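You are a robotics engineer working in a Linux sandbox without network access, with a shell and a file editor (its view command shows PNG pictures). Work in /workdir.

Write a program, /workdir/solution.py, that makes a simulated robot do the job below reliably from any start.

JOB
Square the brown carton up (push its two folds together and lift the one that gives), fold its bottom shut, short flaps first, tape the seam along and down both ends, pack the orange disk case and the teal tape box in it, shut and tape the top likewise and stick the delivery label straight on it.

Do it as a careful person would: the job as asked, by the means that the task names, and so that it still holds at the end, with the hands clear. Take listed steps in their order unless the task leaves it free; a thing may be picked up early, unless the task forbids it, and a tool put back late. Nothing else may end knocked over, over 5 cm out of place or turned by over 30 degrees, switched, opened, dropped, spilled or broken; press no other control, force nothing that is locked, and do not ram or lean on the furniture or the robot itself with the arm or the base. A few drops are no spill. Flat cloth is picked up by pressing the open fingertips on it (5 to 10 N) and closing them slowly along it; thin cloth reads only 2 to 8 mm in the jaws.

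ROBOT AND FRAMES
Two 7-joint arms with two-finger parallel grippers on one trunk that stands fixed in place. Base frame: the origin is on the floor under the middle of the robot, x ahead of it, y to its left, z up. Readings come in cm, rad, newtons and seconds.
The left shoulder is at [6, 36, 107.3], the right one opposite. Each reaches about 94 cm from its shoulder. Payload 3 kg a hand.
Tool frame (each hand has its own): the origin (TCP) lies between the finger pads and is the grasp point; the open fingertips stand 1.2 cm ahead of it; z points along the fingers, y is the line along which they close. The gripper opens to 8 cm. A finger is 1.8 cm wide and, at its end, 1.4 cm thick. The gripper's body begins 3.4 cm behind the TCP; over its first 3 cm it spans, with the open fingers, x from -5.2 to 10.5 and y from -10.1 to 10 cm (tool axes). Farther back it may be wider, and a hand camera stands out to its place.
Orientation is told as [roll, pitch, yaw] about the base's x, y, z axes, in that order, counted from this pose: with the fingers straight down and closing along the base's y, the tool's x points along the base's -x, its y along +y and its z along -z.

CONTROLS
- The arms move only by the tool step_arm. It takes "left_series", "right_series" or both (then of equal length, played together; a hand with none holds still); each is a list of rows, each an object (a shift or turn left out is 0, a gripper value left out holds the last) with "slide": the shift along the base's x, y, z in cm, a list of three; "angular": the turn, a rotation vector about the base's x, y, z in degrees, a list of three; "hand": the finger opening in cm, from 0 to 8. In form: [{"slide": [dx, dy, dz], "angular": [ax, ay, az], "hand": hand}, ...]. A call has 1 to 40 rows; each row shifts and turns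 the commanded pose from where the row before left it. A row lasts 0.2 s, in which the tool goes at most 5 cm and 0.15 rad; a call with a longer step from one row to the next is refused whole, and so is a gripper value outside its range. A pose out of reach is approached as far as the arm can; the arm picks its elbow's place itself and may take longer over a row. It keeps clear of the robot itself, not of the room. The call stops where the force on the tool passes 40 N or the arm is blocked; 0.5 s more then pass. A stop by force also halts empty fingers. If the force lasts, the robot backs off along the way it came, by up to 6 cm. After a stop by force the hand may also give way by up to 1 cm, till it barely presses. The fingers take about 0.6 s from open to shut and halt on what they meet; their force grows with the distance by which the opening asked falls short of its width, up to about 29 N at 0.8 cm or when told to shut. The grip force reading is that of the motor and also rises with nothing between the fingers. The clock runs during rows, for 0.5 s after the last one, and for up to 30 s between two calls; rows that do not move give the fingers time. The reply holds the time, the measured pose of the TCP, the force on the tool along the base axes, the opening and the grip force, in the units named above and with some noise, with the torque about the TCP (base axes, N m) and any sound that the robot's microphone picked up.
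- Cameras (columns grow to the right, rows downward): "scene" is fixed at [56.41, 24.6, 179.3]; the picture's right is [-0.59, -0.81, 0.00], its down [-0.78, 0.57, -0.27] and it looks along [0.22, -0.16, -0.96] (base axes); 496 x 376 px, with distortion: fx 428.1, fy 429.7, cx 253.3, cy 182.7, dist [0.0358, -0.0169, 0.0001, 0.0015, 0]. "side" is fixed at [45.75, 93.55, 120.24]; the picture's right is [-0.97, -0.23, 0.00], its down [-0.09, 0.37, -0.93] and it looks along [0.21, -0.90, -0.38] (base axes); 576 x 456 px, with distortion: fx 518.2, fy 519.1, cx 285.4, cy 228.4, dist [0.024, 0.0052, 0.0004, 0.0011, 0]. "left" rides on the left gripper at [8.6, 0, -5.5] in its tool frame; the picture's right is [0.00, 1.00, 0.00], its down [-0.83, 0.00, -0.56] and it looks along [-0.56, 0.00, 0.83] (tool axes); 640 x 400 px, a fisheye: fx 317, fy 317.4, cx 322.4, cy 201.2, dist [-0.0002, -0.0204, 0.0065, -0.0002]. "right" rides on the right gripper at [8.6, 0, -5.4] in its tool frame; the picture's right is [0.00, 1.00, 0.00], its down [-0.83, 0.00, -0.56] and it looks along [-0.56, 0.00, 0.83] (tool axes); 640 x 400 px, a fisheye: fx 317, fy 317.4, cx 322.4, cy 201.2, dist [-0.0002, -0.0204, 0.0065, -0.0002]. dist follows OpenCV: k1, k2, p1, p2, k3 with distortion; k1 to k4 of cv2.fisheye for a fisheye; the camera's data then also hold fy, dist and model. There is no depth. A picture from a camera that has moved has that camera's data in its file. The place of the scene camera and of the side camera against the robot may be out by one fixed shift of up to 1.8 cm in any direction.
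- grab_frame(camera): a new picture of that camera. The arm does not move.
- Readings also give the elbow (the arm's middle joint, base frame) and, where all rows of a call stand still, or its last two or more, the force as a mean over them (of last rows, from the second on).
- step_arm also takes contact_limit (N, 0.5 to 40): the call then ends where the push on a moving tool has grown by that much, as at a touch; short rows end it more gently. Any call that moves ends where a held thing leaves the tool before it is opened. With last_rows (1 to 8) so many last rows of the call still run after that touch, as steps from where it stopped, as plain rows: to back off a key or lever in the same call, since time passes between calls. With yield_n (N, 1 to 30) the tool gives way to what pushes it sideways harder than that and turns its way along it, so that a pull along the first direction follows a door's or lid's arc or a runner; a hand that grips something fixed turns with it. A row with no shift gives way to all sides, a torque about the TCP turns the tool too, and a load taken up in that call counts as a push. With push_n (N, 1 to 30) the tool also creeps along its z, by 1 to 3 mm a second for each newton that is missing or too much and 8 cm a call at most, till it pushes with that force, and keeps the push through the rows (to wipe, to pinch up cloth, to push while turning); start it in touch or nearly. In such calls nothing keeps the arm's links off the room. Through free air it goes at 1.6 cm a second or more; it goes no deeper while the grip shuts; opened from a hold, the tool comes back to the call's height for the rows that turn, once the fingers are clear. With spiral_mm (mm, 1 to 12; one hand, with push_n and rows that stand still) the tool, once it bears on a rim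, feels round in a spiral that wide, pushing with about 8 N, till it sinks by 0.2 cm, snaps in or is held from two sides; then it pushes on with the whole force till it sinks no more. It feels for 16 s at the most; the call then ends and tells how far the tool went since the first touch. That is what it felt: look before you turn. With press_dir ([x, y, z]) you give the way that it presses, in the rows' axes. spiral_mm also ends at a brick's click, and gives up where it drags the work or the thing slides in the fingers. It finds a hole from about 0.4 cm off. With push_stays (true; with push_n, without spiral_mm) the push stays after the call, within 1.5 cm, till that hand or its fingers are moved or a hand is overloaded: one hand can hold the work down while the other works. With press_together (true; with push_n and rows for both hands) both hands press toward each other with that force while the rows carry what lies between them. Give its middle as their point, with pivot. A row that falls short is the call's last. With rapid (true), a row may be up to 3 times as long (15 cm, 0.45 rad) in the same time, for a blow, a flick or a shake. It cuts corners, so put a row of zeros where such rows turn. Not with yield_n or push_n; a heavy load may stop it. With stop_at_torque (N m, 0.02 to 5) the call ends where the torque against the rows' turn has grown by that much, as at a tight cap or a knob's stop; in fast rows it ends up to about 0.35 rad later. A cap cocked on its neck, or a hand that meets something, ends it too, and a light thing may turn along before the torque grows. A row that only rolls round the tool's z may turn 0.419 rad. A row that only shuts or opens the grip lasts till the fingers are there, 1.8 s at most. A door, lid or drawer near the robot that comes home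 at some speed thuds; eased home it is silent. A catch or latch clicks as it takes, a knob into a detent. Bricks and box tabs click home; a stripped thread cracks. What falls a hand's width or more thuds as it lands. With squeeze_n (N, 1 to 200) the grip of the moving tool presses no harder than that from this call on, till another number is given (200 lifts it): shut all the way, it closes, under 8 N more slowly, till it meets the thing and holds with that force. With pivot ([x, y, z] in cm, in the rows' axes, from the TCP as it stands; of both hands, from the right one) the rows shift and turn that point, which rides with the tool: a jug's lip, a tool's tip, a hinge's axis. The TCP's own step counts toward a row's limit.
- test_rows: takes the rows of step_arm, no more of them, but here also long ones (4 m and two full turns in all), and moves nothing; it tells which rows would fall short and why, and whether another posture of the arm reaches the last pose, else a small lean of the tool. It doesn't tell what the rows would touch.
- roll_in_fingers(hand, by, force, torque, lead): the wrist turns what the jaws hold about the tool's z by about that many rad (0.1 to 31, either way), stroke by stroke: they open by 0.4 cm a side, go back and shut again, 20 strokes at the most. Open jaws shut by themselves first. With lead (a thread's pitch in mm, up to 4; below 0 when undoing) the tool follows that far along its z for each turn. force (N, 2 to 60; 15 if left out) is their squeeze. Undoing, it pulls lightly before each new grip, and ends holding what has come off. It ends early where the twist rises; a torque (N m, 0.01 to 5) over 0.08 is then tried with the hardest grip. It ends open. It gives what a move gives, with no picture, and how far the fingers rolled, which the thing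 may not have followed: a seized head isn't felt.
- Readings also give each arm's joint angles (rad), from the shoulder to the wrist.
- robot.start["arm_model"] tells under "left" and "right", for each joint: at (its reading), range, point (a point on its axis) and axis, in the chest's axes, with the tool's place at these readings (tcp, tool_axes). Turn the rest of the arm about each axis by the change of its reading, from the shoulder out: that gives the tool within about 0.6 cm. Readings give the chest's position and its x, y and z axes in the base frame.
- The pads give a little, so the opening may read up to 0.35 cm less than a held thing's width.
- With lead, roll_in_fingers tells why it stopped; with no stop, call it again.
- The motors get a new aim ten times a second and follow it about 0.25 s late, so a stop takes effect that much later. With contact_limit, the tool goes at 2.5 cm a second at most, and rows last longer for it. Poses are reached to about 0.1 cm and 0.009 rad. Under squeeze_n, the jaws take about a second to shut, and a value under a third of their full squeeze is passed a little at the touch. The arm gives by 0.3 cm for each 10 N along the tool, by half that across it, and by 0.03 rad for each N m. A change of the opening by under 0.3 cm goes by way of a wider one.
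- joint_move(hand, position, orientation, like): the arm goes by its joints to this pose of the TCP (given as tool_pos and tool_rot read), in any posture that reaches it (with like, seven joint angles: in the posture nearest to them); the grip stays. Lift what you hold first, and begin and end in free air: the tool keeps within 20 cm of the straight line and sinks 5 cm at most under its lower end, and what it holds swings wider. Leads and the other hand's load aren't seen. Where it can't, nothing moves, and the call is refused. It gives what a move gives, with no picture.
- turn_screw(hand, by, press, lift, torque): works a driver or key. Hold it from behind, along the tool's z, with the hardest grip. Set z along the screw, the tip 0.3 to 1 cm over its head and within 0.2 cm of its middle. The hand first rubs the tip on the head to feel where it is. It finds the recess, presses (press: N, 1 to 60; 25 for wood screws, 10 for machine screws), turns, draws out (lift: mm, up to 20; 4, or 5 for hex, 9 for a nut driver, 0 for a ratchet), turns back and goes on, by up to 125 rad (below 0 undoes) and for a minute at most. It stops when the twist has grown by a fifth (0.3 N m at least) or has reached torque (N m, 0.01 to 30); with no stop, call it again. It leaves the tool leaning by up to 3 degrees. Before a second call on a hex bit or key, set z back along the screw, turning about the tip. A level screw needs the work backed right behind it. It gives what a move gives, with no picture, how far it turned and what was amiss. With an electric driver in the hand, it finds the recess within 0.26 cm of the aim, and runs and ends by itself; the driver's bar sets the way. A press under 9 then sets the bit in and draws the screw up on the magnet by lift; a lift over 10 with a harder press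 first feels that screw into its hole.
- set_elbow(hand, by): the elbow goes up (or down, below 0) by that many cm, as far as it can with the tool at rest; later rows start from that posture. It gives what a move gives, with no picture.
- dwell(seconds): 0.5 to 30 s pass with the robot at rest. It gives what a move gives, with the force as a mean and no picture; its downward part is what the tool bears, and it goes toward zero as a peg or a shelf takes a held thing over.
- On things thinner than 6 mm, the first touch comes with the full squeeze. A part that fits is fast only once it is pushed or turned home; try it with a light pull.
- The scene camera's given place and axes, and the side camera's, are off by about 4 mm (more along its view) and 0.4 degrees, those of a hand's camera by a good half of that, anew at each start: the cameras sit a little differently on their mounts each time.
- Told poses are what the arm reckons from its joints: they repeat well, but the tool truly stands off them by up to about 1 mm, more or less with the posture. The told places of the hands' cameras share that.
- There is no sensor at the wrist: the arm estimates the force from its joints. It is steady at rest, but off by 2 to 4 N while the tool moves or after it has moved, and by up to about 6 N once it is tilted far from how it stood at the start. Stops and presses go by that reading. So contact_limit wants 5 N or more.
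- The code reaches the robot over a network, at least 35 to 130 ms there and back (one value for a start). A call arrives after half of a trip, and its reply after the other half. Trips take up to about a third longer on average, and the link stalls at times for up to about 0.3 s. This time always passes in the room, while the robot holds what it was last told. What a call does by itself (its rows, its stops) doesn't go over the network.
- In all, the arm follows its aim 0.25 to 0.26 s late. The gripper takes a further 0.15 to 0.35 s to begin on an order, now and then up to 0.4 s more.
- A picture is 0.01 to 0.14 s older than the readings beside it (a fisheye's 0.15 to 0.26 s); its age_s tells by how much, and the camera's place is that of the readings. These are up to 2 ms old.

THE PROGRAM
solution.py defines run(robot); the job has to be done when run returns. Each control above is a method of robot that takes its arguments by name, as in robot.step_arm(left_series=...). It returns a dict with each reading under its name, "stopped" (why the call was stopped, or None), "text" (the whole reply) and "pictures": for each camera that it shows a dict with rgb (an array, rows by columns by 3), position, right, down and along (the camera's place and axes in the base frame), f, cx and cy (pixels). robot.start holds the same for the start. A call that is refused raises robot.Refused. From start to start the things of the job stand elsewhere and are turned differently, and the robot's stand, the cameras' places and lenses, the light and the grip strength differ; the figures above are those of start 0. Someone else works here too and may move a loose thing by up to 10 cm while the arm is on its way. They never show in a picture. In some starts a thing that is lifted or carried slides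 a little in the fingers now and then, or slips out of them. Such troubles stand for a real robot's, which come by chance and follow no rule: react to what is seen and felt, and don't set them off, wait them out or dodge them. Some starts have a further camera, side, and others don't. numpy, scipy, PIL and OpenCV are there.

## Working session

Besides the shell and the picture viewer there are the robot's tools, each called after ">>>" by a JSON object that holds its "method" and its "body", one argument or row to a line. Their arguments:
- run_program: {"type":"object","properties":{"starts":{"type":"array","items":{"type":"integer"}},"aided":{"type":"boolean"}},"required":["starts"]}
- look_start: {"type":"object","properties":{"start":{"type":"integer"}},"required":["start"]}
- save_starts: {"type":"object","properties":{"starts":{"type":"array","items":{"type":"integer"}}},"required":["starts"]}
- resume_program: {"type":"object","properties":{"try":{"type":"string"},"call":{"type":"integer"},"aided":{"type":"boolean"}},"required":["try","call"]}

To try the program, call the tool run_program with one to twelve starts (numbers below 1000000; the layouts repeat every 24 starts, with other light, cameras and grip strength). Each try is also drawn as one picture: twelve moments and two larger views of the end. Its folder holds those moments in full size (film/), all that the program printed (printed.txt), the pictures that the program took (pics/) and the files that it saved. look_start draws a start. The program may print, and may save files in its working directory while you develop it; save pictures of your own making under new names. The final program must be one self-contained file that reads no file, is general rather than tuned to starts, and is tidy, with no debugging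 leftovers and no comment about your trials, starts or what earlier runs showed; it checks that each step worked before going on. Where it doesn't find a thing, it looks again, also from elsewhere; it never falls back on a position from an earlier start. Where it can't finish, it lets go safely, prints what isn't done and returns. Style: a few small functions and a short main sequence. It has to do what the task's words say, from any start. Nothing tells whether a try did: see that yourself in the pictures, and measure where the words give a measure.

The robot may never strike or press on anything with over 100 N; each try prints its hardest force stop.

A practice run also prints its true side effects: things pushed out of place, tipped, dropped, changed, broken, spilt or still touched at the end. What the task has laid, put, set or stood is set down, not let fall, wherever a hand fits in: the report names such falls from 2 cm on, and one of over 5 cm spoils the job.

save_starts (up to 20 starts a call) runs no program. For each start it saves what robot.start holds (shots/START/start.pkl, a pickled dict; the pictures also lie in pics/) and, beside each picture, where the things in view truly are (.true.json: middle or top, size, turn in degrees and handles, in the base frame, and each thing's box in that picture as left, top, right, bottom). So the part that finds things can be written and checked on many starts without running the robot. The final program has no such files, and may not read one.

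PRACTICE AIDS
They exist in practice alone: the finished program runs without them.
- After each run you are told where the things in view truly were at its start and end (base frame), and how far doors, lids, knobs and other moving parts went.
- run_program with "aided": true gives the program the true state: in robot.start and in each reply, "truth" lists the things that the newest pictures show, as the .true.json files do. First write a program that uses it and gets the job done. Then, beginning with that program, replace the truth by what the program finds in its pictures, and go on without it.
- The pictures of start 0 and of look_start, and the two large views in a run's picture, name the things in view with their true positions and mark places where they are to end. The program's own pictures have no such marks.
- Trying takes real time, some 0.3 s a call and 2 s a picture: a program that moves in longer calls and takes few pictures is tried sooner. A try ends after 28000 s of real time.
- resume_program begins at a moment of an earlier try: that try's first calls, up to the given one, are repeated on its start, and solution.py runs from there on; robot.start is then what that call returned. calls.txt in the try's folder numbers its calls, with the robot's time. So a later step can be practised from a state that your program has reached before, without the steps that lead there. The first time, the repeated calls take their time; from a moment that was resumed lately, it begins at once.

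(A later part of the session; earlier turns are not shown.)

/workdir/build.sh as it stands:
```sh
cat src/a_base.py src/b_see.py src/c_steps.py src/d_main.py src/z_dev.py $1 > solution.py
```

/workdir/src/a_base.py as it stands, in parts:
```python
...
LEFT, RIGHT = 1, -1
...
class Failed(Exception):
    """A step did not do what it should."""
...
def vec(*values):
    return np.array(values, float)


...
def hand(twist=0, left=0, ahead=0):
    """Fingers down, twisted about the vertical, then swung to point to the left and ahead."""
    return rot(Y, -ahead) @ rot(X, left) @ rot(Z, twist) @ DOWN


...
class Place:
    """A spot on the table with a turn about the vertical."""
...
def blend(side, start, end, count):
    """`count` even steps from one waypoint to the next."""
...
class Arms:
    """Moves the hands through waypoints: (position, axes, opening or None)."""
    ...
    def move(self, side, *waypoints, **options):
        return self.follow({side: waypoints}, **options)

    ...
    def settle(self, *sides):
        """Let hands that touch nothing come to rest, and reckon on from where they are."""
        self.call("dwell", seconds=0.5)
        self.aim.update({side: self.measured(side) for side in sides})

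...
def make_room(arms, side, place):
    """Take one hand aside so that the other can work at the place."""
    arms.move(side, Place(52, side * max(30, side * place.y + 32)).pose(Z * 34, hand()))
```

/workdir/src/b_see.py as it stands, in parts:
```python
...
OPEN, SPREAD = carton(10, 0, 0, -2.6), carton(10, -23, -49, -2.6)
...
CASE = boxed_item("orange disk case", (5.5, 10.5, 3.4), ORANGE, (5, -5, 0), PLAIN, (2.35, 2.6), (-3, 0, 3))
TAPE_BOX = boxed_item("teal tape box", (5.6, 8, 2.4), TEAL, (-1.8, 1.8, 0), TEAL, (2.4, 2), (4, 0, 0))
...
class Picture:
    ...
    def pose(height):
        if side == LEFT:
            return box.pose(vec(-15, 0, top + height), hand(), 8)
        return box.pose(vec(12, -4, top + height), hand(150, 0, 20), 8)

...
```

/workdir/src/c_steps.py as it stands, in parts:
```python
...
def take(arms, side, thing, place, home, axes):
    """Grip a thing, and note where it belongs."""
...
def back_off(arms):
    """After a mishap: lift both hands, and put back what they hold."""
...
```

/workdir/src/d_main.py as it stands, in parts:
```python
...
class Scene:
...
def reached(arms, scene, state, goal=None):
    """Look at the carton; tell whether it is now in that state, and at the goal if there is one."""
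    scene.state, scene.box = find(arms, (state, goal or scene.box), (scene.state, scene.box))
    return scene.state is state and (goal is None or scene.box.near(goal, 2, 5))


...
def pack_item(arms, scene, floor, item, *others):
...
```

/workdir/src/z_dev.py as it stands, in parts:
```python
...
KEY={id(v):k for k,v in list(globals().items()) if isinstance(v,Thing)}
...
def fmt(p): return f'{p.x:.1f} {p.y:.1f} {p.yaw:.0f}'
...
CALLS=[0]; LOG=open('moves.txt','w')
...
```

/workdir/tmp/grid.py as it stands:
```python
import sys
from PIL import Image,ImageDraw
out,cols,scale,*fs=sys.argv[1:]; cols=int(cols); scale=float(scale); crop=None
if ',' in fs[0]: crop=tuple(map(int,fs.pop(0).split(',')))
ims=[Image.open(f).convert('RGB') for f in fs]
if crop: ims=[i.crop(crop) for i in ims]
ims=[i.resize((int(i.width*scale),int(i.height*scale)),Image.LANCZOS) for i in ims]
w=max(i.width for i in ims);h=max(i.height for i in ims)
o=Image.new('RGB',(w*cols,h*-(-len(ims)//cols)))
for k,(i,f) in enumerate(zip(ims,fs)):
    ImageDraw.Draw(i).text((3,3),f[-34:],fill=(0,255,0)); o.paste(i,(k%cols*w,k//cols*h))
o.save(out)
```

View /workdir/runs/081_start65/film.png

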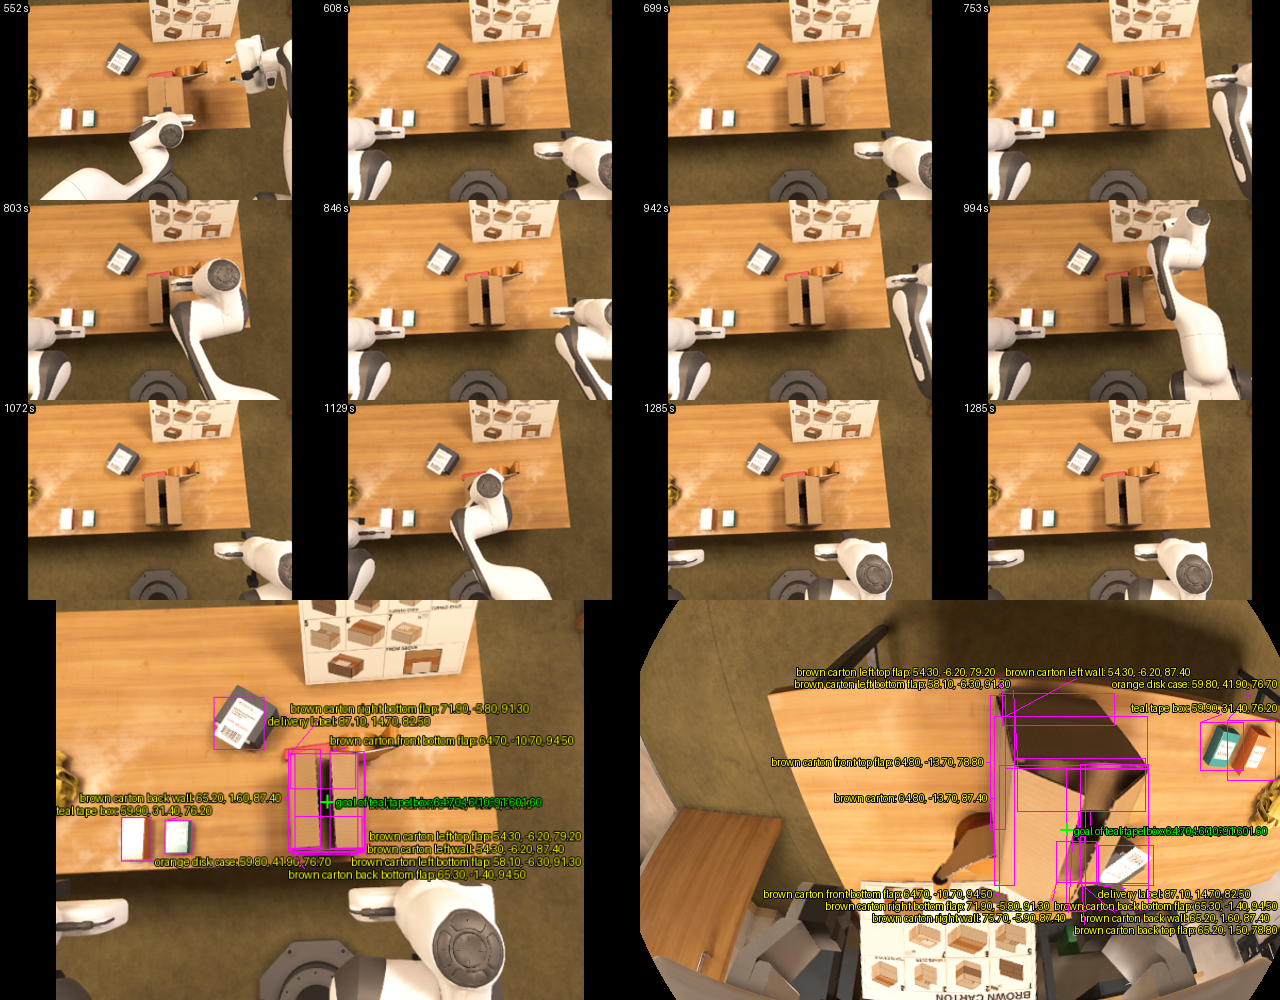

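```bash
cd /workdir/runs/076_start73 && cat printed.txt; grep -n -i -E "left the|thud" calls.txt | cut -c1-200; wc -l calls.txt; tail -45 calls.txt | cut -c1-150
```

```text
tape_seam: stopped in row 1 (right hand): the held thing left the tool; the commanded pose is now the measured one
put_in: stopped in row 13 (left hand): the held thing left the tool; the commanded pose is now the measured one
Stopped: the orange disk case is not to be seen. Not done: pack the case and the tape box, fold the top shut, tape the top, stick the label on.
319 calls.txt
275 601.9 s step_arm
276 603.0 s dwell
277 603.1 s grab_frame
278 604.4 s step_arm
279 608.7 s step_arm
280 609.8 s dwell
281 609.9 s grab_frame
282 613.4 s step_arm
283 614.4 s dwell
284 614.5 s grab_frame
285 614.6 s grab_frame
286 620.1 s step_arm
287 624.5 s step_arm
288 625.5 s dwell
289 625.6 s grab_frame
290 630.0 s step_arm
291 631.0 s dwell
292 631.1 s grab_frame
293 631.2 s grab_frame
294 636.6 s step_arm
295 640.1 s step_arm
296 641.2 s dwell
297 641.3 s grab_frame
298 646.8 s step_arm
299 647.9 s dwell
300 647.9 s grab_frame
301 648.1 s grab_frame
302 653.0 s step_arm
303 655.0 s step_arm
304 656.0 s dwell
305 656.1 s grab_frame
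306 659.4 s step_arm
307 660.5 s dwell
308 660.5 s grab_frame
309 660.7 s grab_frame
310 665.9 s step_arm
311 670.4 s step_arm
312 671.5 s dwell
313 671.5 s grab_frame
314 676.5 s step_arm
315 677.6 s dwell
316 677.7 s grab_frame
317 677.8 s grab_frame
318 681.5 s step_arm
319 683.2 s step_arm
```

```bash
cd /workdir/runs && grep -H -i -E "left the|slip" */printed.txt | cut -c1-170 | tail -50
```

```text
045_start28/printed.txt:put_in: stopped in row 12 (left hand): the held thing left the tool; the commanded pose is now the measured one
045_start28/printed.txt:tape_seam: stopped in row 11 (right hand): the held thing left the tool; the commanded pose is now the measured one
045_start43/printed.txt:put_in: stopped in row 17 (left hand): the held thing left the tool; the commanded pose is now the measured one
046_start43/printed.txt:put_in: stopped in row 8 (left hand): the held thing left the tool; the commanded pose is now the measured one
048_start35/printed.txt:put_in: stopped in row 13 (left hand): the held thing left the tool; the commanded pose is now the measured one
051_start51/printed.txt:tape_seam: stopped in row 13 (right hand): the held thing left the tool; the commanded pose is now the measured one
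051_start54/printed.txt:tape_seam: stopped in row 2 (right hand): the held thing left the tool; the commanded pose is now the measured one
051_start58/printed.txt:tape_seam: stopped in row 15 (right hand): the held thing left the tool; the commanded pose is now the measured one
051_start58/printed.txt:put_in: stopped in row 9 (left hand): the held thing left the tool; the commanded pose is now the measured one
063_start62/printed.txt:tape_seam: stopped in row 15 (right hand): the held thing left the tool; the commanded pose is now the measured one
063_start66/printed.txt:tape_seam: stopped in row 1 (right hand): the held thing left the tool; the commanded pose is now the measured one
063_start68/printed.txt:put_in: stopped in row 13 (left hand): the held thing left the tool; the commanded pose is now the measured one
063_start71/printed.txt:tape_seam: stopped in row 1 (right hand): the held thing left the tool; the commanded pose is now the measured one
076_start73/printed.txt:tape_seam: stopped in row 1 (right hand): the held thing left the tool; the commanded pose is now the measured one
076_start73/printed.txt:put_in: stopped in row 13 (left hand): the held thing left the tool; the commanded pose is now the measured one
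076_start76/printed.txt:tape_seam: stopped in row 17 (right hand): the held thing left the tool; the commanded pose is now the measured one
076_start78/printed.txt:put_in: stopped in row 8 (left hand): the held thing left the tool; the commanded pose is now the measured one
076_start78/printed.txt:tape_seam: stopped in row 1 (right hand): the held thing left the tool; the commanded pose is now the measured one
076_start78/printed.txt:Stopped: stopped in row 1 (right hand): the held thing left the tool; the commanded pose is now the measured one. Not done: tape the top, stick th
076_start79/printed.txt:put_in: stopped in row 13 (left hand): the held thing left the tool; the commanded pose is now the measured one
076_start80/printed.txt:put_in: stopped in row 12 (left hand): the held thing left the tool; the commanded pose is now the measured one
076_start80/printed.txt:put_in: stopped in row 7 (left hand): the held thing left the tool; the commanded pose is now the measured one
```

```bash
cd /workdir && cat > ex/di.py <<'E'
# drop items on purpose, and recover
_find=find
def find(arms,*g):
    t,p=_find(arms,*g)
    if t.name!='carton': print('  ',f'#{CALLS[0]}',KEY[id(t)],fmt(p),flush=True)
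    return t,p
def snap(arms,name): cv2.imwrite(f'{name}.png',arms.robot.grab_frame(camera='scene')['pictures']['scene']['rgb'][...,::-1])
_put_in=put_in; N=[0]
def put_in(arms,item,place,box,floor):
    if not DROPS[item.name[0]]: return _put_in(arms,item,place,box,floor)
    share=DROPS[item.name[0]].pop(0); axes=hand(-90,22); make_room(arms,RIGHT,Place(box.x,box.y-3)); take(arms,LEFT,item,place,place,axes)
    up,over=place.pose(Z*21,axes),box.pose(vec(0,1,21),axes)
    way=list(blend(LEFT,arms.aim[LEFT],up,5))+list(blend(LEFT,up,over,10)); k=share
    way=[(p,a,7 if i>=k else None) for i,(p,a,_) in enumerate(way[:k+3])]
    arms.homes.pop(LEFT)
    with suppress(Failed): arms.move(LEFT,*way,step=4.9)
    arms.settle(LEFT); back_off(arms); make_room(arms,LEFT,Place(50,40)); snap(arms,f'drop{N[0]}'); N[0]+=1; raise Failed(f'dropped at {share}')
def run(robot):
    arms=Arms(robot); scene=Scene(BOX,BOX,SPOTS,None,SPREAD,BOX,PLACES,{})
    try:
        reached(arms,scene,SPREAD); print('box',fmt(scene.box))
        pack_item(arms,scene,0,CASE,TAPE_BOX); print('case in'); pack_item(arms,scene,CASE.height,TAPE_BOX); print('teal in')
    except Failed as f: print('FAILED',f)
    make_room(arms,LEFT,Place(50,40)); snap(arms,'end')
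E
python3 tmp/grid.py tmp/g.png 2 1 runs/076_start73/film/*0[6-9]*.png; ls runs/076_start73/film; grep -n "" runs/076_start73/calls.txt | sed -n 1,3p
```

```text
00_0s.png
01_49s.png
02_77s.png
03_104s.png
04_135s.png
05_183s.png
06_230s.png
07_288s.png
08_367s.png
09_461s.png
10_571s.png
11_683s.png
1:1 2.6 s step_arm
2:2 3.6 s dwell
3:3 3.7 s grab_frame
```

View /workdir/runs/076_start73/film.png

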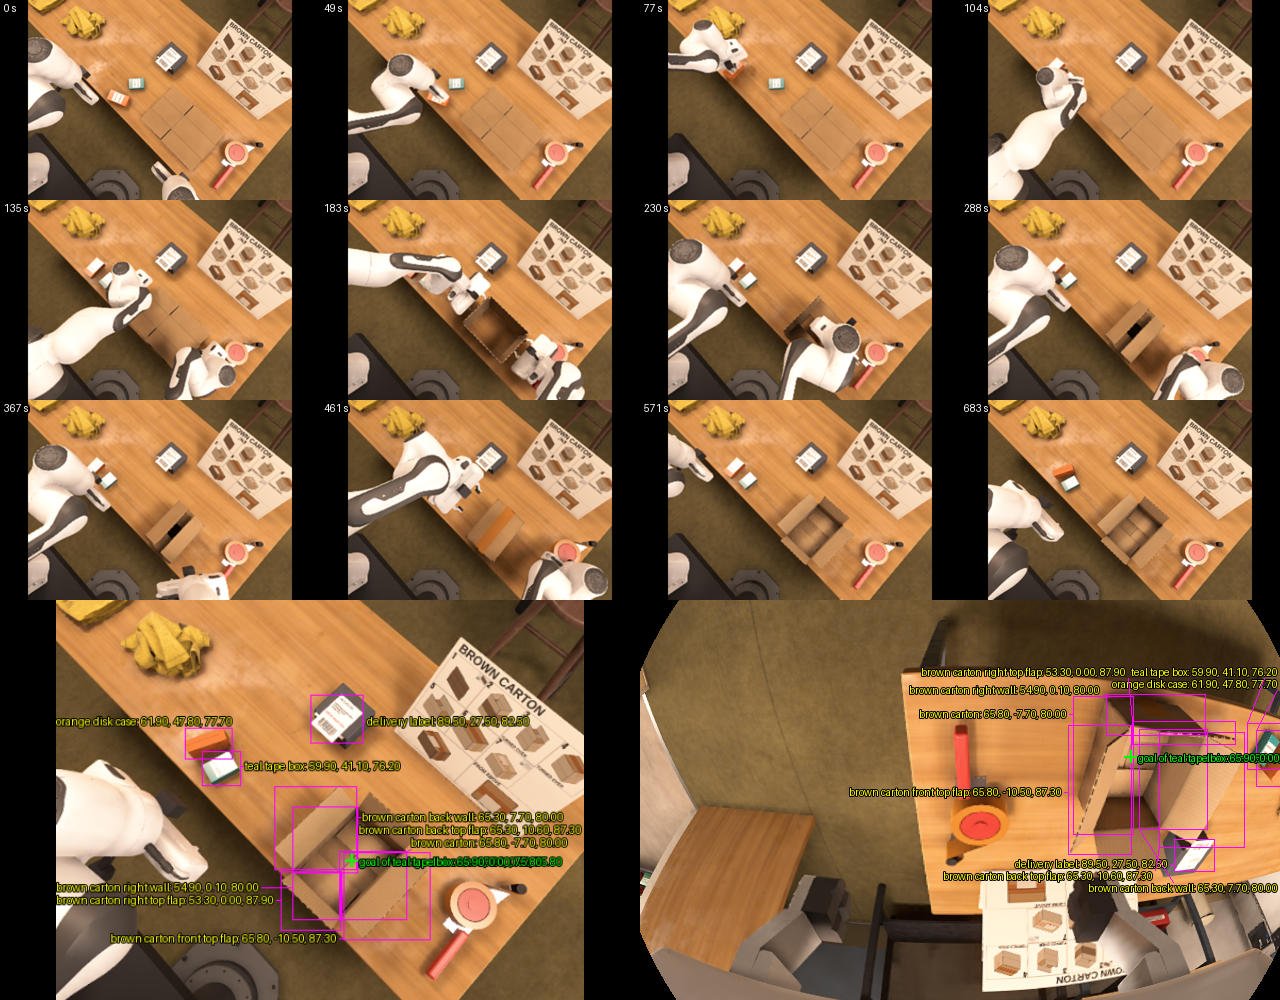

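```bash
cd /workdir && sh build.sh ex/di.py && echo "BOX=Place(65.9,0); SPOTS=[Place(59.9,51.6,90),Place(59.9,41.1,90)]; PLACES={CASE:SPOTS[0],TAPE_BOX:SPOTS[1]}; DROPS={'o':[7,9],'t':[4,8,10]}" >> solution.py
```

```text
(no output)
```

>>> {"method": "resume_program", "body": {
  "try": "076_start73",
  "call": 319
}}

```text
start 73: the program ran to its end; ended at 1299 s after 350 calls; force stops 0; side effects: none; picture: runs/082_start73/film.png
truly, at the start (base frame, cm): brown carton middle [70.5, 6.5, 75.2], turned -90.0 degrees; orange disk case middle [57.6, 32.0, 76.7], turned -157.0 degrees; brown carton inside top [66.3, 6.5, 82.8], turned -90.0 degrees; teal tape box middle [69.7, 31.3, 76.2], turned 49.0 degrees; delivery label middle [89.5, 27.5, 82.5], turned -90.0 degrees; brown carton back bottom flap middle [61.9, -8.5, 76.1], turned to 0.0 degrees (shut 90.0, open 0.0); brown carton right bottom flap middle [62.3, -11.5, 75.4], turned to -0.0 degrees (shut 90.0, open 0.0); brown carton back wall middle [70.5, -8.5, 76.1], turned to 178.0 degrees (shut 90.0, open 0.0); brown carton front bottom flap middle [61.9, 6.5, 75.2], turned to 0.0 degrees (shut 90.0, open 0.0); brown carton left bottom flap middle [62.3, 9.5, 75.8], turned to 0.0 degrees (shut 90.0, open 0.0); brown carton back top flap middle [79.1, -8.5, 76.1], turned to 0.0 degrees (shut 90.0, open 0.0); red tape gun middle [75.4, -28.6, 77.9], turned 2.0 degrees; brown carton left wall middle [70.5, 9.5, 75.8], turned to 2.0 degrees (shut 90.0, open 0.0); brown carton front top flap middle [79.1, 6.5, 75.2], turned to 0.0 degrees (shut 90.0, open 0.0); brown carton left top flap middle [78.7, 9.5, 75.8], turned to 0.0 degrees (shut 90.0, open 0.0)
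truly, at the end (base frame, cm): brown carton middle [65.8, -7.7, 80.0], turned 179.0 degrees; orange disk case middle [65.8, 0.9, 77.3], turned 178.0 degrees; brown carton inside top [65.9, 0.0, 75.8], turned 179.0 degrees; teal tape box middle [65.9, 1.0, 80.2], turned 179.0 degrees; delivery label middle [89.5, 27.5, 82.5], turned -90.0 degrees; brown carton front top flap middle [65.8, -10.6, 87.3], turned to -48.5 degrees (shut 90.0, open 0.0); yellow t-shirt middle [73.3, 78.0, 78.0], its own corners (two of the hem, then the upper outer ends) [[65.6, 80.1, 75.2], [72.2, 75.1, 75.5], [72.1, 69.4, 75.1], [67.8, 86.9, 75.1]], the middle of its top edge [83.2, 75.5, 75.9], 18% lying open; brown carton right top flap middle [53.4, 0.0, 87.9], turned to -23.6 degrees (shut 90.0, open 0.0); red tape gun middle [75.5, -28.6, 77.9], turned 2.0 degrees; brown carton right wall middle [54.9, 0.1, 80.0], turned to 87.4 degrees (shut 90.0, open 0.0)
truly, parts that move: brown carton back bottom flap turns from 90 (shut) to 0 (open) degrees: 0 at the start, 0 to 90.5 on the way, 90.3 at the end; brown carton right bottom flap turns from 90 (shut) to 0 (open) degrees: -0 at the start, -0 to 163.1 on the way, 93.8 at the end; brown carton back wall turns from 90 (shut) to 0 (open) degrees: 178 at the start, 45 to 178 on the way, 92.6 at the end; brown carton front bottom flap turns from 90 (shut) to 0 (open) degrees: 0 at the start, -2 to 90.5 on the way, 90.4 at the end; brown carton left bottom flap turns from 90 (shut) to 0 (open) degrees: 0 at the start, 0 to 163.6 on the way, 90 at the end; brown carton back top flap turns from 90 (shut) to 0 (open) degrees: 0 at the start, -98.9 to 1 on the way, -49.1 at the end; brown carton left wall turns from 90 (shut) to 0 (open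) degrees: 2 at the start, 2 to 135 on the way, 87.4 at the end; brown carton front top flap turns from 90 (shut) to 0 (open) degrees: 0 at the start, -98.1 to 1.7 on the way, -48.5 at the end
box 65.8 -0.1 -1
   #8 CASE_side 62.0 47.9 156
   #12 TAPE_BOX 60.0 41.2 76
   #16 CASE_side 62.0 47.9 156
   #30 CASE_back 60.1 52.0 91
   #34 TAPE_BOX 60.0 41.0 81
put_in: dropped at 7
   at #45 []
   #67 CASE_back 65.7 32.5 -117
   #71 TAPE_BOX 59.9 41.2 77
   #75 TAPE_BOX 59.9 41.2 76
   #84 TAPE_BOX 60.0 51.6 89
   #88 CASE_back 65.5 33.4 -118
   #97 CASE_back 60.1 41.2 89
put_in: dropped at 9
   at #108 []
   #130 CASE_back 63.0 21.5 44
   #134 TAPE_BOX 60.0 51.6 89
   #138 TAPE_BOX 60.0 51.6 89
   #142 CASE_back 62.7 21.4 46
   #151 CASE_back 62.7 28.7 46
   #161 CASE_back 60.3 41.2 87
case in
   #184 TAPE_BOX 60.0 51.6 89
   #188 TAPE_BOX 60.0 51.6 89
   #197 TAPE_BOX 59.9 41.2 89
put_in: dropped at 4
   at #208 []
   #222 TAPE_BOX 60.0 41.2 89
   #226 TAPE_BOX 60.0 41.2 89
put_in: dropped at 8
   at #237 []
   #255 TAPE_BOX 61.9 26.0 53
   #259 TAPE_BOX 61.9 26.0 52
   #268 TAPE_BOX 60.2 41.0 89
put_in: dropped at 10
   at #279 []
   #301 TAPE_back 65.4 19.1 -21
   #305 TAPE_back 65.3 19.3 -20
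   #314 TAPE_back 65.2 28.8 159
   #324 TAPE_back 59.8 41.2 92
teal in
```

```bash
cd /workdir && cat > fin.sh <<'E'
cat src/a_base.py src/b_see.py src/c_steps.py src/d_main.py > solution.py
awk 'length>120{print "long:",FNR}' solution.py; python3 -m pyflakes solution.py 2>/dev/null; python3 -c "import solution"; wc -l solution.py
E
sh fin.sh; cp solution.py tmp/final_v3.py
```

```text
1062 solution.py
```

>>> {"method": "run_program", "body": {
  "starts": [84,85,86,87,88,89,90,91,92,93,94,95]
}}

```text
start 84: the program ran to its end; ended at 900 s after 385 calls; force stops 0; side effects: none; picture: runs/083_start84/film.png
truly, at the start (base frame, cm): brown carton middle [64.6, -3.0, 75.2], turned -80.0 degrees; orange disk case middle [63.9, 23.9, 76.7], turned 86.0 degrees; brown carton inside top [60.5, -3.7, 82.8], turned -80.0 degrees; teal tape box middle [76.6, 22.1, 76.2], turned -175.0 degrees; delivery label middle [87.5, 20.4, 82.5], turned -106.0 degrees; brown carton back wall middle [67.3, -17.7, 76.1], turned to 178.0 degrees (shut 90.0, open 0.0); brown carton right wall middle [67.8, -20.7, 75.4], turned to 2.0 degrees (shut 90.0, open 0.0); brown carton back bottom flap middle [58.8, -19.3, 76.1], turned to 0.0 degrees (shut 90.0, open 0.0); brown carton back top flap middle [75.8, -16.2, 76.1], turned to 0.0 degrees (shut 90.0, open 0.0); brown carton right bottom flap middle [59.7, -22.1, 75.4], turned to -0.0 degrees (shut 90.0, open 0.0); brown carton right top flap middle [75.9, -19.2, 75.4], turned to -0.0 degrees (shut 90.0, open 0.0); brown carton left wall middle [64.1, 0.0, 75.8], turned to 2.0 degrees (shut 90.0, open 0.0); brown carton front bottom flap middle [56.1, -4.5, 75.2], turned to 0.0 degrees (shut 90.0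, open 0.0); brown carton front top flap middle [73.1, -1.4, 75.2], turned to 0.0 degrees (shut 90.0, open 0.0); brown carton left bottom flap middle [56.0, -1.5, 75.8], turned to 0.0 degrees (shut 90.0, open 0.0); brown carton left top flap middle [72.2, 1.5, 75.8], turned to 0.0 degrees (shut 90.0, open 0.0)
truly, at the end (base frame, cm): brown carton middle [66.8, -14.6, 80.0], turned -178.0 degrees; orange disk case middle [66.0, -5.8, 77.0], turned 2.0 degrees; brown carton inside top [66.4, -6.9, 75.8], turned -178.0 degrees; teal tape box middle [66.0, -5.8, 79.9], turned 3.0 degrees; delivery label middle [65.7, -3.5, 85.0], turned -88.0 degrees; brown carton back top flap middle [65.6, -3.1, 84.8], turned to 90.5 degrees (shut 90.0, open 0.0); brown carton front top flap middle [66.6, -10.8, 84.8], turned to 90.3 degrees (shut 90.0, open 0.0); brown carton right top flap middle [59.2, -7.0, 83.6], turned to 102.6 degrees (shut 90.0, open 0.0); brown carton back wall middle [65.5, 0.7, 80.0], turned to 92.6 degrees (shut 90.0, open 0.0); brown carton right wall middle [55.4, -7.3, 80.0], turned to 87.4 degrees (shut 90.0, open 0.0); brown carton left top flap middle [73.0, -6.8, 84.1], turned to 94.1 degrees (shut 90.0, open 0.0); brown carton right bottom flap middle [59.2, -7.0, 75.9], turned to 94.6 degrees (shut 90.0, open 0.0); brown carton back bottom flap middle [65.6, -3.1, 75.2], turned to 90.0 degrees (shut 90.0, open 0.0); brown carton front bottom flap middle [66.6, -10.8, 75.2], turned to 90.0 degrees (shut 90.0, open 0.0); brown carton left wall middle [76.8, -6.5, 80.0], turned to 87.4 degrees (shut 90.0, open 0.0); brown carton left bottom flap middle [73.0, -6.8, 75.6], turned to 90.0 degrees (shut 90.0, open 0.0)
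truly, parts that move: brown carton back wall turns from 90 (shut) to 0 (open) degrees: 178 at the start, 45 to 178 on the way, 92.6 at the end; brown carton right wall turns from 90 (shut) to 0 (open) degrees: 2 at the start, 2 to 135 on the way, 87.4 at the end; brown carton back bottom flap turns from 90 (shut) to 0 (open) degrees: 0 at the start, 0 to 90.5 on the way, 90 at the end; brown carton back top flap turns from 90 (shut) to 0 (open) degrees: 0 at the start, -98.5 to 90.6 on the way, 90.5 at the end; brown carton right bottom flap turns from 90 (shut) to 0 (open) degrees: -0 at the start, -0 to 165.6 on the way, 94.6 at the end; brown carton right top flap turns from 90 (shut) to 0 (open) degrees: -0 at the start, -54 to 172 on the way, 102.6 at the end; brown carton left wall turns from 90 (shut) to 0 (open) degrees: 2 at the start, 2 to 135 on the way, 87.4 at the end; brown carton front bottom flap turns from 90 (shut) to 0 (open) degrees: 0 at the start, -2 to 90.5 on the way, 90 at the end

start 85: the program ran to its end; ended at 925 s after 420 calls; force stops 0; side effects: none; picture: runs/083_start85/film.png
truly, at the start (base frame, cm): brown carton middle [73.8, 6.5, 75.2], turned -113.0 degrees; orange disk case middle [62.6, 33.7, 76.7], turned 46.0 degrees; brown carton inside top [69.9, 8.2, 82.8], turned -113.0 degrees; teal tape box middle [76.0, 24.5, 76.2], turned 152.0 degrees; delivery label middle [86.6, 30.5, 82.5], turned -96.0 degrees; brown carton back wall middle [68.0, -7.3, 76.1], turned to 178.0 degrees (shut 90.0, open 0.0); brown carton right bottom flap middle [59.3, -6.9, 75.4], turned to -0.0 degrees (shut 90.0, open 0.0); brown carton back top flap middle [76.0, -10.6, 76.1], turned to 0.0 degrees (shut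 90.0, open 0.0); brown carton back bottom flap middle [60.1, -4.0, 76.1], turned to 0.0 degrees (shut 90.0, open 0.0); red tape gun middle [78.6, -31.3, 77.9], turned 0.0 degrees; brown carton left bottom flap middle [67.4, 12.5, 75.8], turned to 0.0 degrees (shut 90.0, open 0.0); brown carton front top flap middle [81.8, 3.2, 75.2], turned to 0.0 degrees (shut 90.0, open 0.0); brown carton front bottom flap middle [65.9, 9.9, 75.2], turned to 0.0 degrees (shut 90.0, open 0.0); brown carton left wall middle [75.0, 9.3, 75.8], turned to 2.0 degrees (shut 90.0, open 0.0); brown carton left top flap middle [82.6, 6.1, 75.8], turned to 0.0 degrees (shut 90.0, open 0.0)
truly, at the end (base frame, cm): brown carton middle [66.2, -10.2, 80.0], turned -179.0 degrees; orange disk case middle [65.8, -1.6, 77.0], turned 1.0 degrees; brown carton inside top [66.0, -2.5, 75.8], turned -179.0 degrees; teal tape box middle [65.7, -1.6, 79.9], turned 1.0 degrees; delivery label middle [65.5, 1.1, 85.0], turned -89.0 degrees; brown carton back top flap middle [65.3, 1.3, 84.8], turned to 90.4 degrees (shut 90.0, open 0.0); brown carton front top flap middle [66.1, -6.4, 84.8], turned to 90.4 degrees (shut 90.0, open 0.0); brown carton right top flap middle [58.8, -2.5, 83.9], turned to 97.4 degrees (shut 90.0, open 0.0); brown carton back wall middle [65.3, 5.1, 80.0], turned to 92.6 degrees (shut 90.0, open 0.0); brown carton right wall middle [55.0, -2.7, 80.0], turned to 87.4 degrees (shut 90.0, open 0.0); brown carton left top flap middle [72.6, -2.6, 83.8], turned to 99.4 degrees (shut 90.0, open 0.0); brown carton right bottom flap middle [58.8, -2.5, 75.9], turned to 94.5 degrees (shut 90.0, open 0.0); brown carton back bottom flap middle [65.3, 1.3, 75.2], turned to 90.0 degrees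 (shut 90.0, open 0.0); brown carton front bottom flap middle [66.1, -6.4, 75.2], turned to 90.0 degrees (shut 90.0, open 0.0); brown carton left wall middle [76.4, -2.4, 80.0], turned to 87.4 degrees (shut 90.0, open 0.0); brown carton left bottom flap middle [72.6, -2.6, 75.9], turned to 94.5 degrees (shut 90.0, open 0.0)
truly, parts that move: brown carton back wall turns from 90 (shut) to 0 (open) degrees: 178 at the start, 45 to 178 on the way, 92.6 at the end; brown carton right bottom flap turns from 90 (shut) to 0 (open) degrees: -0 at the start, -0 to 164.4 on the way, 94.5 at the end; brown carton back top flap turns from 90 (shut) to 0 (open) degrees: 0 at the start, -97.5 to 90.5 on the way, 90.4 at the end; brown carton back bottom flap turns from 90 (shut) to 0 (open) degrees: 0 at the start, 0 to 90.5 on the way, 90 at the end; brown carton left bottom flap turns from 90 (shut) to 0 (open) degrees: 0 at the start, 0 to 164.3 on the way, 94.5 at the end; brown carton front top flap turns from 90 (shut) to 0 (open) degrees: 0 at the start, -98.7 to 90.6 on the way, 90.4 at the end; brown carton front bottom flap turns from 90 (shut) to 0 (open) degrees: 0 at the start, -2 to 90.5 on the way, 90 at the end; brown carton left wall turns from 90 (shut) to 0 (open) degrees: 2 at the start, 2 to 135 on the way, 87.4 at the end
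put_in: stopped in row 9 (left hand): the held thing left the tool; the commanded pose is now the measured one

start 86: the program ran to its end; ended at 884 s after 394 calls; force stops 0; side effects: none; picture: runs/083_start86/film.png
truly, at the start (base frame, cm): brown carton middle [70.3, -3.3, 75.2], turned -100.0 degrees; orange disk case middle [57.4, 18.0, 76.7], turned -9.0 degrees; brown carton inside top [66.2, -2.5, 82.8], turned -100.0 degrees; teal tape box middle [70.2, 26.7, 76.2], turned 119.0 degrees; delivery label middle [89.5, 17.5, 82.5], turned -90.0 degrees; brown carton back bottom flap middle [59.2, -16.5, 76.1], turned to 0.0 degrees (shut 90.0, open 0.0); brown carton back wall middle [67.7, -18.0, 76.1], turned to 178.0 degrees (shut 90.0, open 0.0); brown carton right bottom flap middle [59.0, -19.5, 75.4], turned to -0.0 degrees (shut 90.0, open 0.0); brown carton back top flap middle [76.2, -19.6, 76.1], turned to 0.0 degrees (shut 90.0, open 0.0); brown carton front bottom flap middle [61.8, -1.8, 75.2], turned to 0.0 degrees (shut 90.0, open 0.0); brown carton left bottom flap middle [62.7, 1.1, 75.8], turned to 0.0 degrees (shut 90.0, open 0.0); brown carton left wall middle [70.9, -0.3, 75.8], turned to 2.0 degrees (shut 90.0, open 0.0); brown carton front top flap middle [78.8, -4.8, 75.2], turned to 0.0 degrees (shut 90.0, open 0.0); brown carton left top flap middle [79.0, -1.8, 75.8], turned to 0.0 degrees (shut 90.0, open 0.0); red tape gun middle [75.4, -38.6, 77.9], turned 2.0 degrees; label feeder middle [92.1, 17.5, 78.7], turned -90.0 degrees
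truly, at the end (base frame, cm): brown carton middle [66.9, -14.5, 80.0], turned -179.0 degrees; orange disk case middle [66.3, -5.9, 77.0], turned -179.0 degrees; brown carton inside top [66.7, -6.9, 75.8], turned -179.0 degrees; teal tape box middle [66.3, -6.0, 79.9], turned 1.0 degrees; delivery label middle [66.3, -3.3, 85.0], turned -89.0 degrees; brown carton back top flap middle [66.0, -3.0, 84.8], turned to 90.4 degrees (shut 90.0, open 0.0); brown carton front top flap middle [66.8, -10.7, 84.8], turned to 90.5 degrees (shut 90.0, open 0.0); brown carton right top flap middle [59.5, -6.9, 84.0], turned to 96.7 degrees (shut 90.0, open 0.0); brown carton back wall middle [65.9, 0.8, 80.0], turned to 92.6 degrees (shut 90.0, open 0.0); brown carton right wall middle [55.7, -7.1, 80.0], turned to 87.4 degrees (shut 90.0, open 0.0); brown carton left top flap middle [73.3, -6.9, 83.8], turned to 99.7 degrees (shut 90.0, open 0.0); brown carton right bottom flap middle [59.5, -6.9, 75.8], turned to 94.0 degrees (shut 90.0, open 0.0); brown carton back bottom flap middle [66.0, -3.0, 75.2], turned to 90.0 degrees (shut 90.0, open 0.0); brown carton front bottom flap middle [66.8, -10.7, 75.2], turned to 90.0 degrees (shut 90.0, open 0.0); brown carton left wall middle [77.1, -6.6, 80.0], turned to 87.4 degrees (shut 90.0, open 0.0); brown carton left bottom flap middle [73.3, -6.9, 75.5], turned to 89.7 degrees (shut 90.0, open 0.0)
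truly, parts that move: brown carton back bottom flap turns from 90 (shut) to 0 (open) degrees: 0 at the start, 0 to 90.5 on the way, 90 at the end; brown carton back wall turns from 90 (shut) to 0 (open) degrees: 178 at the start, 45 to 178 on the way, 92.6 at the end; brown carton right bottom flap turns from 90 (shut) to 0 (open) degrees: -0 at the start, -0 to 164.2 on the way, 94 at the end; brown carton back top flap turns from 90 (shut) to 0 (open) degrees: 0 at the start, -97.6 to 90.5 on the way, 90.4 at the end; brown carton front bottom flap turns from 90 (shut) to 0 (open) degrees: 0 at the start, -2 to 90.5 on the way, 90 at the end; brown carton left bottom flap turns from 90 (shut) to 0 (open) degrees: 0 at the start, 0 to 163.9 on the way, 89.7 at the end; brown carton left wall turns from 90 (shut) to 0 (open) degrees: 2 at the start, 2 to 135 on the way, 87.4 at the end; brown carton front top flap turns from 90 (shut) to 0 (open) degrees: 0 at the start, -99.5 to 90.6 on the way, 90.5 at the end

start 87: the program ran to its end; ended at 897 s after 396 calls; force stops 0; side effects: none; picture: runs/083_start87/film.png
truly, at the start (base frame, cm): brown carton middle [70.5, -3.5, 75.2], turned -90.0 degrees; orange disk case middle [76.6, 13.6, 76.7], turned -176.0 degrees; brown carton inside top [66.3, -3.5, 82.8], turned -90.0 degrees; teal tape box middle [74.0, 24.4, 76.2], turned -96.0 degrees; delivery label middle [89.5, 17.5, 82.5], turned -90.0 degrees; brown carton back bottom flap middle [61.9, -18.5, 76.1], turned to 0.0 degrees (shut 90.0, open 0.0); brown carton front bottom flap middle [61.9, -3.5, 75.2], turned to 0.0 degrees (shut 90.0, open 0.0); brown carton right bottom flap middle [62.3, -21.5, 75.4], turned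 to -0.0 degrees (shut 90.0, open 0.0); brown carton left bottom flap middle [62.3, -0.5, 75.8], turned to 0.0 degrees (shut 90.0, open 0.0); brown carton back wall middle [70.5, -18.5, 76.1], turned to 178.0 degrees (shut 90.0, open 0.0); brown carton right wall middle [70.5, -21.5, 75.4], turned to 2.0 degrees (shut 90.0, open 0.0); brown carton left wall middle [70.5, -0.5, 75.8], turned to 2.0 degrees (shut 90.0, open 0.0); brown carton back top flap middle [79.1, -18.5, 76.1], turned to 0.0 degrees (shut 90.0, open 0.0); brown carton right top flap middle [78.7, -21.5, 75.4], turned to -0.0 degrees (shut 90.0, open 0.0); brown carton left top flap middle [78.7, -0.5, 75.8], turned to 0.0 degrees (shut 90.0, open 0.0); brown carton front top flap middle [79.1, -3.5, 75.2], turned to 0.0 degrees (shut 90.0, open 0.0)
truly, at the end (base frame, cm): brown carton middle [65.7, -14.6, 80.0], turned -179.0 degrees; orange disk case middle [65.4, -6.1, 77.0], turned 1.0 degrees; brown carton inside top [65.6, -7.0, 75.8], turned -179.0 degrees; teal tape box middle [65.3, -6.0, 79.9], turned -179.0 degrees; delivery label middle [65.4, -3.4, 85.0], turned -89.0 degrees; brown carton back top flap middle [64.9, -3.1, 84.8], turned to 90.4 degrees (shut 90.0, open 0.0); brown carton front top flap middle [65.7, -10.8, 84.8], turned to 90.5 degrees (shut 90.0, open 0.0); brown carton right top flap middle [58.4, -6.9, 83.9], turned to 97.8 degrees (shut 90.0, open 0.0); brown carton back wall middle [64.9, 0.7, 80.0], turned to 92.6 degrees (shut 90.0, open 0.0); brown carton right wall middle [54.6, -7.1, 80.0], turned to 87.4 degrees (shut 90.0, open 0.0); brown carton left top flap middle [72.2, -7.0, 83.7], turned to 100.6 degrees (shut 90.0, open 0.0); brown carton right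 bottom flap middle [58.4, -6.9, 75.8], turned to 94.1 degrees (shut 90.0, open 0.0); brown carton back bottom flap middle [64.9, -3.1, 75.2], turned to 90.0 degrees (shut 90.0, open 0.0); brown carton front bottom flap middle [65.7, -10.8, 75.2], turned to 90.0 degrees (shut 90.0, open 0.0); brown carton left wall middle [76.0, -6.8, 80.0], turned to 87.4 degrees (shut 90.0, open 0.0); brown carton left bottom flap middle [72.2, -7.0, 75.9], turned to 94.3 degrees (shut 90.0, open 0.0)
truly, parts that move: brown carton back bottom flap turns from 90 (shut) to 0 (open) degrees: 0 at the start, 0 to 90.5 on the way, 90 at the end; brown carton front bottom flap turns from 90 (shut) to 0 (open) degrees: 0 at the start, -2 to 90.5 on the way, 90 at the end; brown carton right bottom flap turns from 90 (shut) to 0 (open) degrees: -0 at the start, -0 to 164.1 on the way, 94.1 at the end; brown carton left bottom flap turns from 90 (shut) to 0 (open) degrees: 0 at the start, 0 to 164.7 on the way, 94.3 at the end; brown carton back wall turns from 90 (shut) to 0 (open) degrees: 178 at the start, 45 to 178 on the way, 92.6 at the end; brown carton right wall turns from 90 (shut) to 0 (open) degrees: 2 at the start, 2 to 135 on the way, 87.4 at the end; brown carton left wall turns from 90 (shut) to 0 (open) degrees: 2 at the start, 2 to 135 on the way, 87.4 at the end; brown carton back top flap turns from 90 (shut) to 0 (open) degrees: 0 at the start, -97.7 to 90.5 on the way, 90.4 at the end

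start 88: the program ran to its end; ended at 1147 s after 537 calls; force stops 0; side effects: none; picture: runs/083_start88/film.png
truly, at the start (base frame, cm): brown carton middle [63.8, 9.0, 75.2], turned -66.0 degrees; orange disk case middle [64.0, 29.7, 76.7], turned -107.0 degrees; brown carton inside top [59.9, 7.3, 82.8], turned -66.0 degrees; teal tape box middle [77.6, 29.5, 76.2], turned -90.0 degrees; delivery label middle [89.9, 26.0, 82.5], turned -102.0 degrees; brown carton left bottom flap middle [55.0, 8.4, 75.8], turned to 0.0 degrees (shut 90.0, open 0.0); brown carton front bottom flap middle [55.9, 5.5, 75.2], turned to 0.0 degrees (shut 90.0, open 0.0); brown carton back bottom flap middle [62.1, -8.2, 76.1], turned to 0.0 degrees (shut 90.0, open 0.0); brown carton right bottom flap middle [63.7, -10.8, 75.4], turned to -0.0 degrees (shut 90.0, open 0.0); brown carton left wall middle [62.5, 11.8, 75.8], turned to 2.0 degrees (shut 90.0, open 0.0); brown carton back wall middle [69.9, -4.6, 76.1], turned to 178.0 degrees (shut 90.0, open 0.0)
truly, at the end (base frame, cm): brown carton middle [66.3, -9.4, 80.0], turned -178.0 degrees; orange disk case middle [65.6, -0.6, 77.0], turned -177.0 degrees; brown carton inside top [66.0, -1.7, 75.8], turned -178.0 degrees; teal tape box middle [65.4, -0.7, 79.9], turned -178.0 degrees; delivery label middle [65.4, 1.9, 85.0], turned -88.0 degrees; brown carton back top flap middle [65.2, 2.1, 84.8], turned to 90.4 degrees (shut 90.0, open 0.0); brown carton front top flap middle [66.2, -5.6, 84.8], turned to 90.5 degrees (shut 90.0, open 0.0); brown carton right top flap middle [58.8, -1.9, 83.9], turned to 97.7 degrees (shut 90.0, open 0.0); brown carton back wall middle [65.0, 5.9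, 80.0], turned to 92.6 degrees (shut 90.0, open 0.0); brown carton right wall middle [55.0, -2.2, 80.0], turned to 87.4 degrees (shut 90.0, open 0.0); brown carton left top flap middle [72.6, -1.6, 83.7], turned to 100.4 degrees (shut 90.0, open 0.0); brown carton right bottom flap middle [58.8, -1.9, 75.9], turned to 95.2 degrees (shut 90.0, open 0.0); brown carton back bottom flap middle [65.2, 2.1, 75.2], turned to 90.0 degrees (shut 90.0, open 0.0); brown carton front bottom flap middle [66.2, -5.6, 75.2], turned to 90.0 degrees (shut 90.0, open 0.0); brown carton left wall middle [76.3, -1.3, 80.0], turned to 87.4 degrees (shut 90.0, open 0.0); red tape gun middle [70.5, -30.6, 77.9], turned 5.0 degrees
truly, parts that move: brown carton left bottom flap turns from 90 (shut) to 0 (open) degrees: 0 at the start, 0 to 163 on the way, 89.7 at the end; brown carton front bottom flap turns from 90 (shut) to 0 (open) degrees: 0 at the start, -2 to 90.5 on the way, 90 at the end; brown carton back bottom flap turns from 90 (shut) to 0 (open) degrees: 0 at the start, 0 to 90.5 on the way, 90 at the end; brown carton right bottom flap turns from 90 (shut) to 0 (open) degrees: -0 at the start, -0 to 166.3 on the way, 95.2 at the end; brown carton left wall turns from 90 (shut) to 0 (open) degrees: 2 at the start, 2 to 135 on the way, 87.4 at the end; brown carton back wall turns from 90 (shut) to 0 (open) degrees: 178 at the start, 45 to 178 on the way, 92.6 at the end; brown carton left top flap turns from 90 (shut) to 0 (open) degrees: 0 at the start, -48.3 to 169 on the way, 100.4 at the end; brown carton front top flap turns from 90 (shut) to 0 (open) degrees: 0 at the start, -97.5 to 90.6 on the way, 90.5 at the end
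put_in: stopped in row 7 (left hand): the held thing left the tool; the commanded pose is now the measured one
put_in: the orange disk case has moved
tape_seam: the tape did not catch

start 89: the program ran to its end; ended at 884 s after 385 calls; force stops 0; side effects: none; picture: runs/083_start89/film.png
truly, at the start (base frame, cm): brown carton middle [68.8, -5.9, 75.2], turned -74.0 degrees; orange disk case middle [60.8, 19.7, 76.7], turned 65.0 degrees; brown carton inside top [64.8, -7.1, 82.8], turned -74.0 degrees; teal tape box middle [72.9, 20.8, 76.2], turned -98.0 degrees; delivery label middle [87.1, 14.7, 82.5], turned -123.0 degrees; brown carton front bottom flap middle [60.5, -8.3, 75.2], turned to 0.0 degrees (shut 90.0, open 0.0); brown carton left bottom flap middle [60.0, -5.3, 75.8], turned to 0.0 degrees (shut 90.0, open 0.0); brown carton back bottom flap middle [64.7, -22.7, 76.1], turned to 0.0 degrees (shut 90.0, open 0.0); brown carton right bottom flap middle [66.0, -25.5, 75.4], turned to -0.0 degrees (shut 90.0, open 0.0); brown carton left wall middle [68.0, -3.0, 75.8], turned to 2.0 degrees (shut 90.0, open 0.0); brown carton back wall middle [73.0, -20.3, 76.1], turned to 178.0 degrees (shut 90.0, open 0.0); brown carton right wall middle [73.9, -23.2, 75.4], turned to 2.0 degrees (shut 90.0, open 0.0); brown carton left top flap middle [75.9, -0.7, 75.8], turned to 0.0 degrees (shut 90.0, open 0.0); brown carton front top flap middle [77.1, -3.5, 75.2], turned to 0.0 degrees (shut 90.0, open 0.0); brown carton back top flap middle [81.3, -17.8, 76.1], turned to 0.0 degrees (shut 90.0, open 0.0); red tape gun middle [76.6, -39.8, 77.9], turned 8.0 degrees
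truly, at the end (base frame, cm): brown carton middle [66.0, -14.1, 80.0], turned 180.0 degrees; orange disk case middle [65.7, -5.7, 77.0], turned 0.0 degrees; brown carton inside top [66.0, -6.5, 75.8], turned 180.0 degrees; teal tape box middle [65.8, -5.5, 79.9], turned -180.0 degrees; delivery label middle [65.5, -3.0, 85.0], turned -91.0 degrees; brown carton back top flap middle [65.3, -2.6, 84.8], turned to 90.4 degrees (shut 90.0, open 0.0); brown carton front top flap middle [66.0, -10.3, 84.8], turned to 90.4 degrees (shut 90.0, open 0.0); brown carton right top flap middle [58.7, -6.3, 84.0], turned to 96.7 degrees (shut 90.0, open 0.0); brown carton back wall middle [65.3, 1.2, 80.0], turned to 92.6 degrees (shut 90.0, open 0.0); brown carton right wall middle [55.0, -6.5, 80.0], turned to 87.4 degrees (shut 90.0, open 0.0); brown carton left top flap middle [72.6, -6.6, 83.8], turned to 99.4 degrees (shut 90.0, open 0.0); brown carton right bottom flap middle [58.8, -6.3, 75.9], turned to 94.4 degrees (shut 90.0, open 0.0); brown carton back bottom flap middle [65.3, -2.6, 75.2], turned to 90.0 degrees (shut 90.0, open 0.0); brown carton front bottom flap middle [66.0, -10.3, 75.2], turned to 90.0 degrees (shut 90.0, open 0.0); brown carton left wall middle [76.3, -6.5, 80.0], turned to 87.4 degrees (shut 90.0, open 0.0); brown carton left bottom flap middle [72.5, -6.6, 75.6], turned to 89.9 degrees (shut 90.0, open 0.0)
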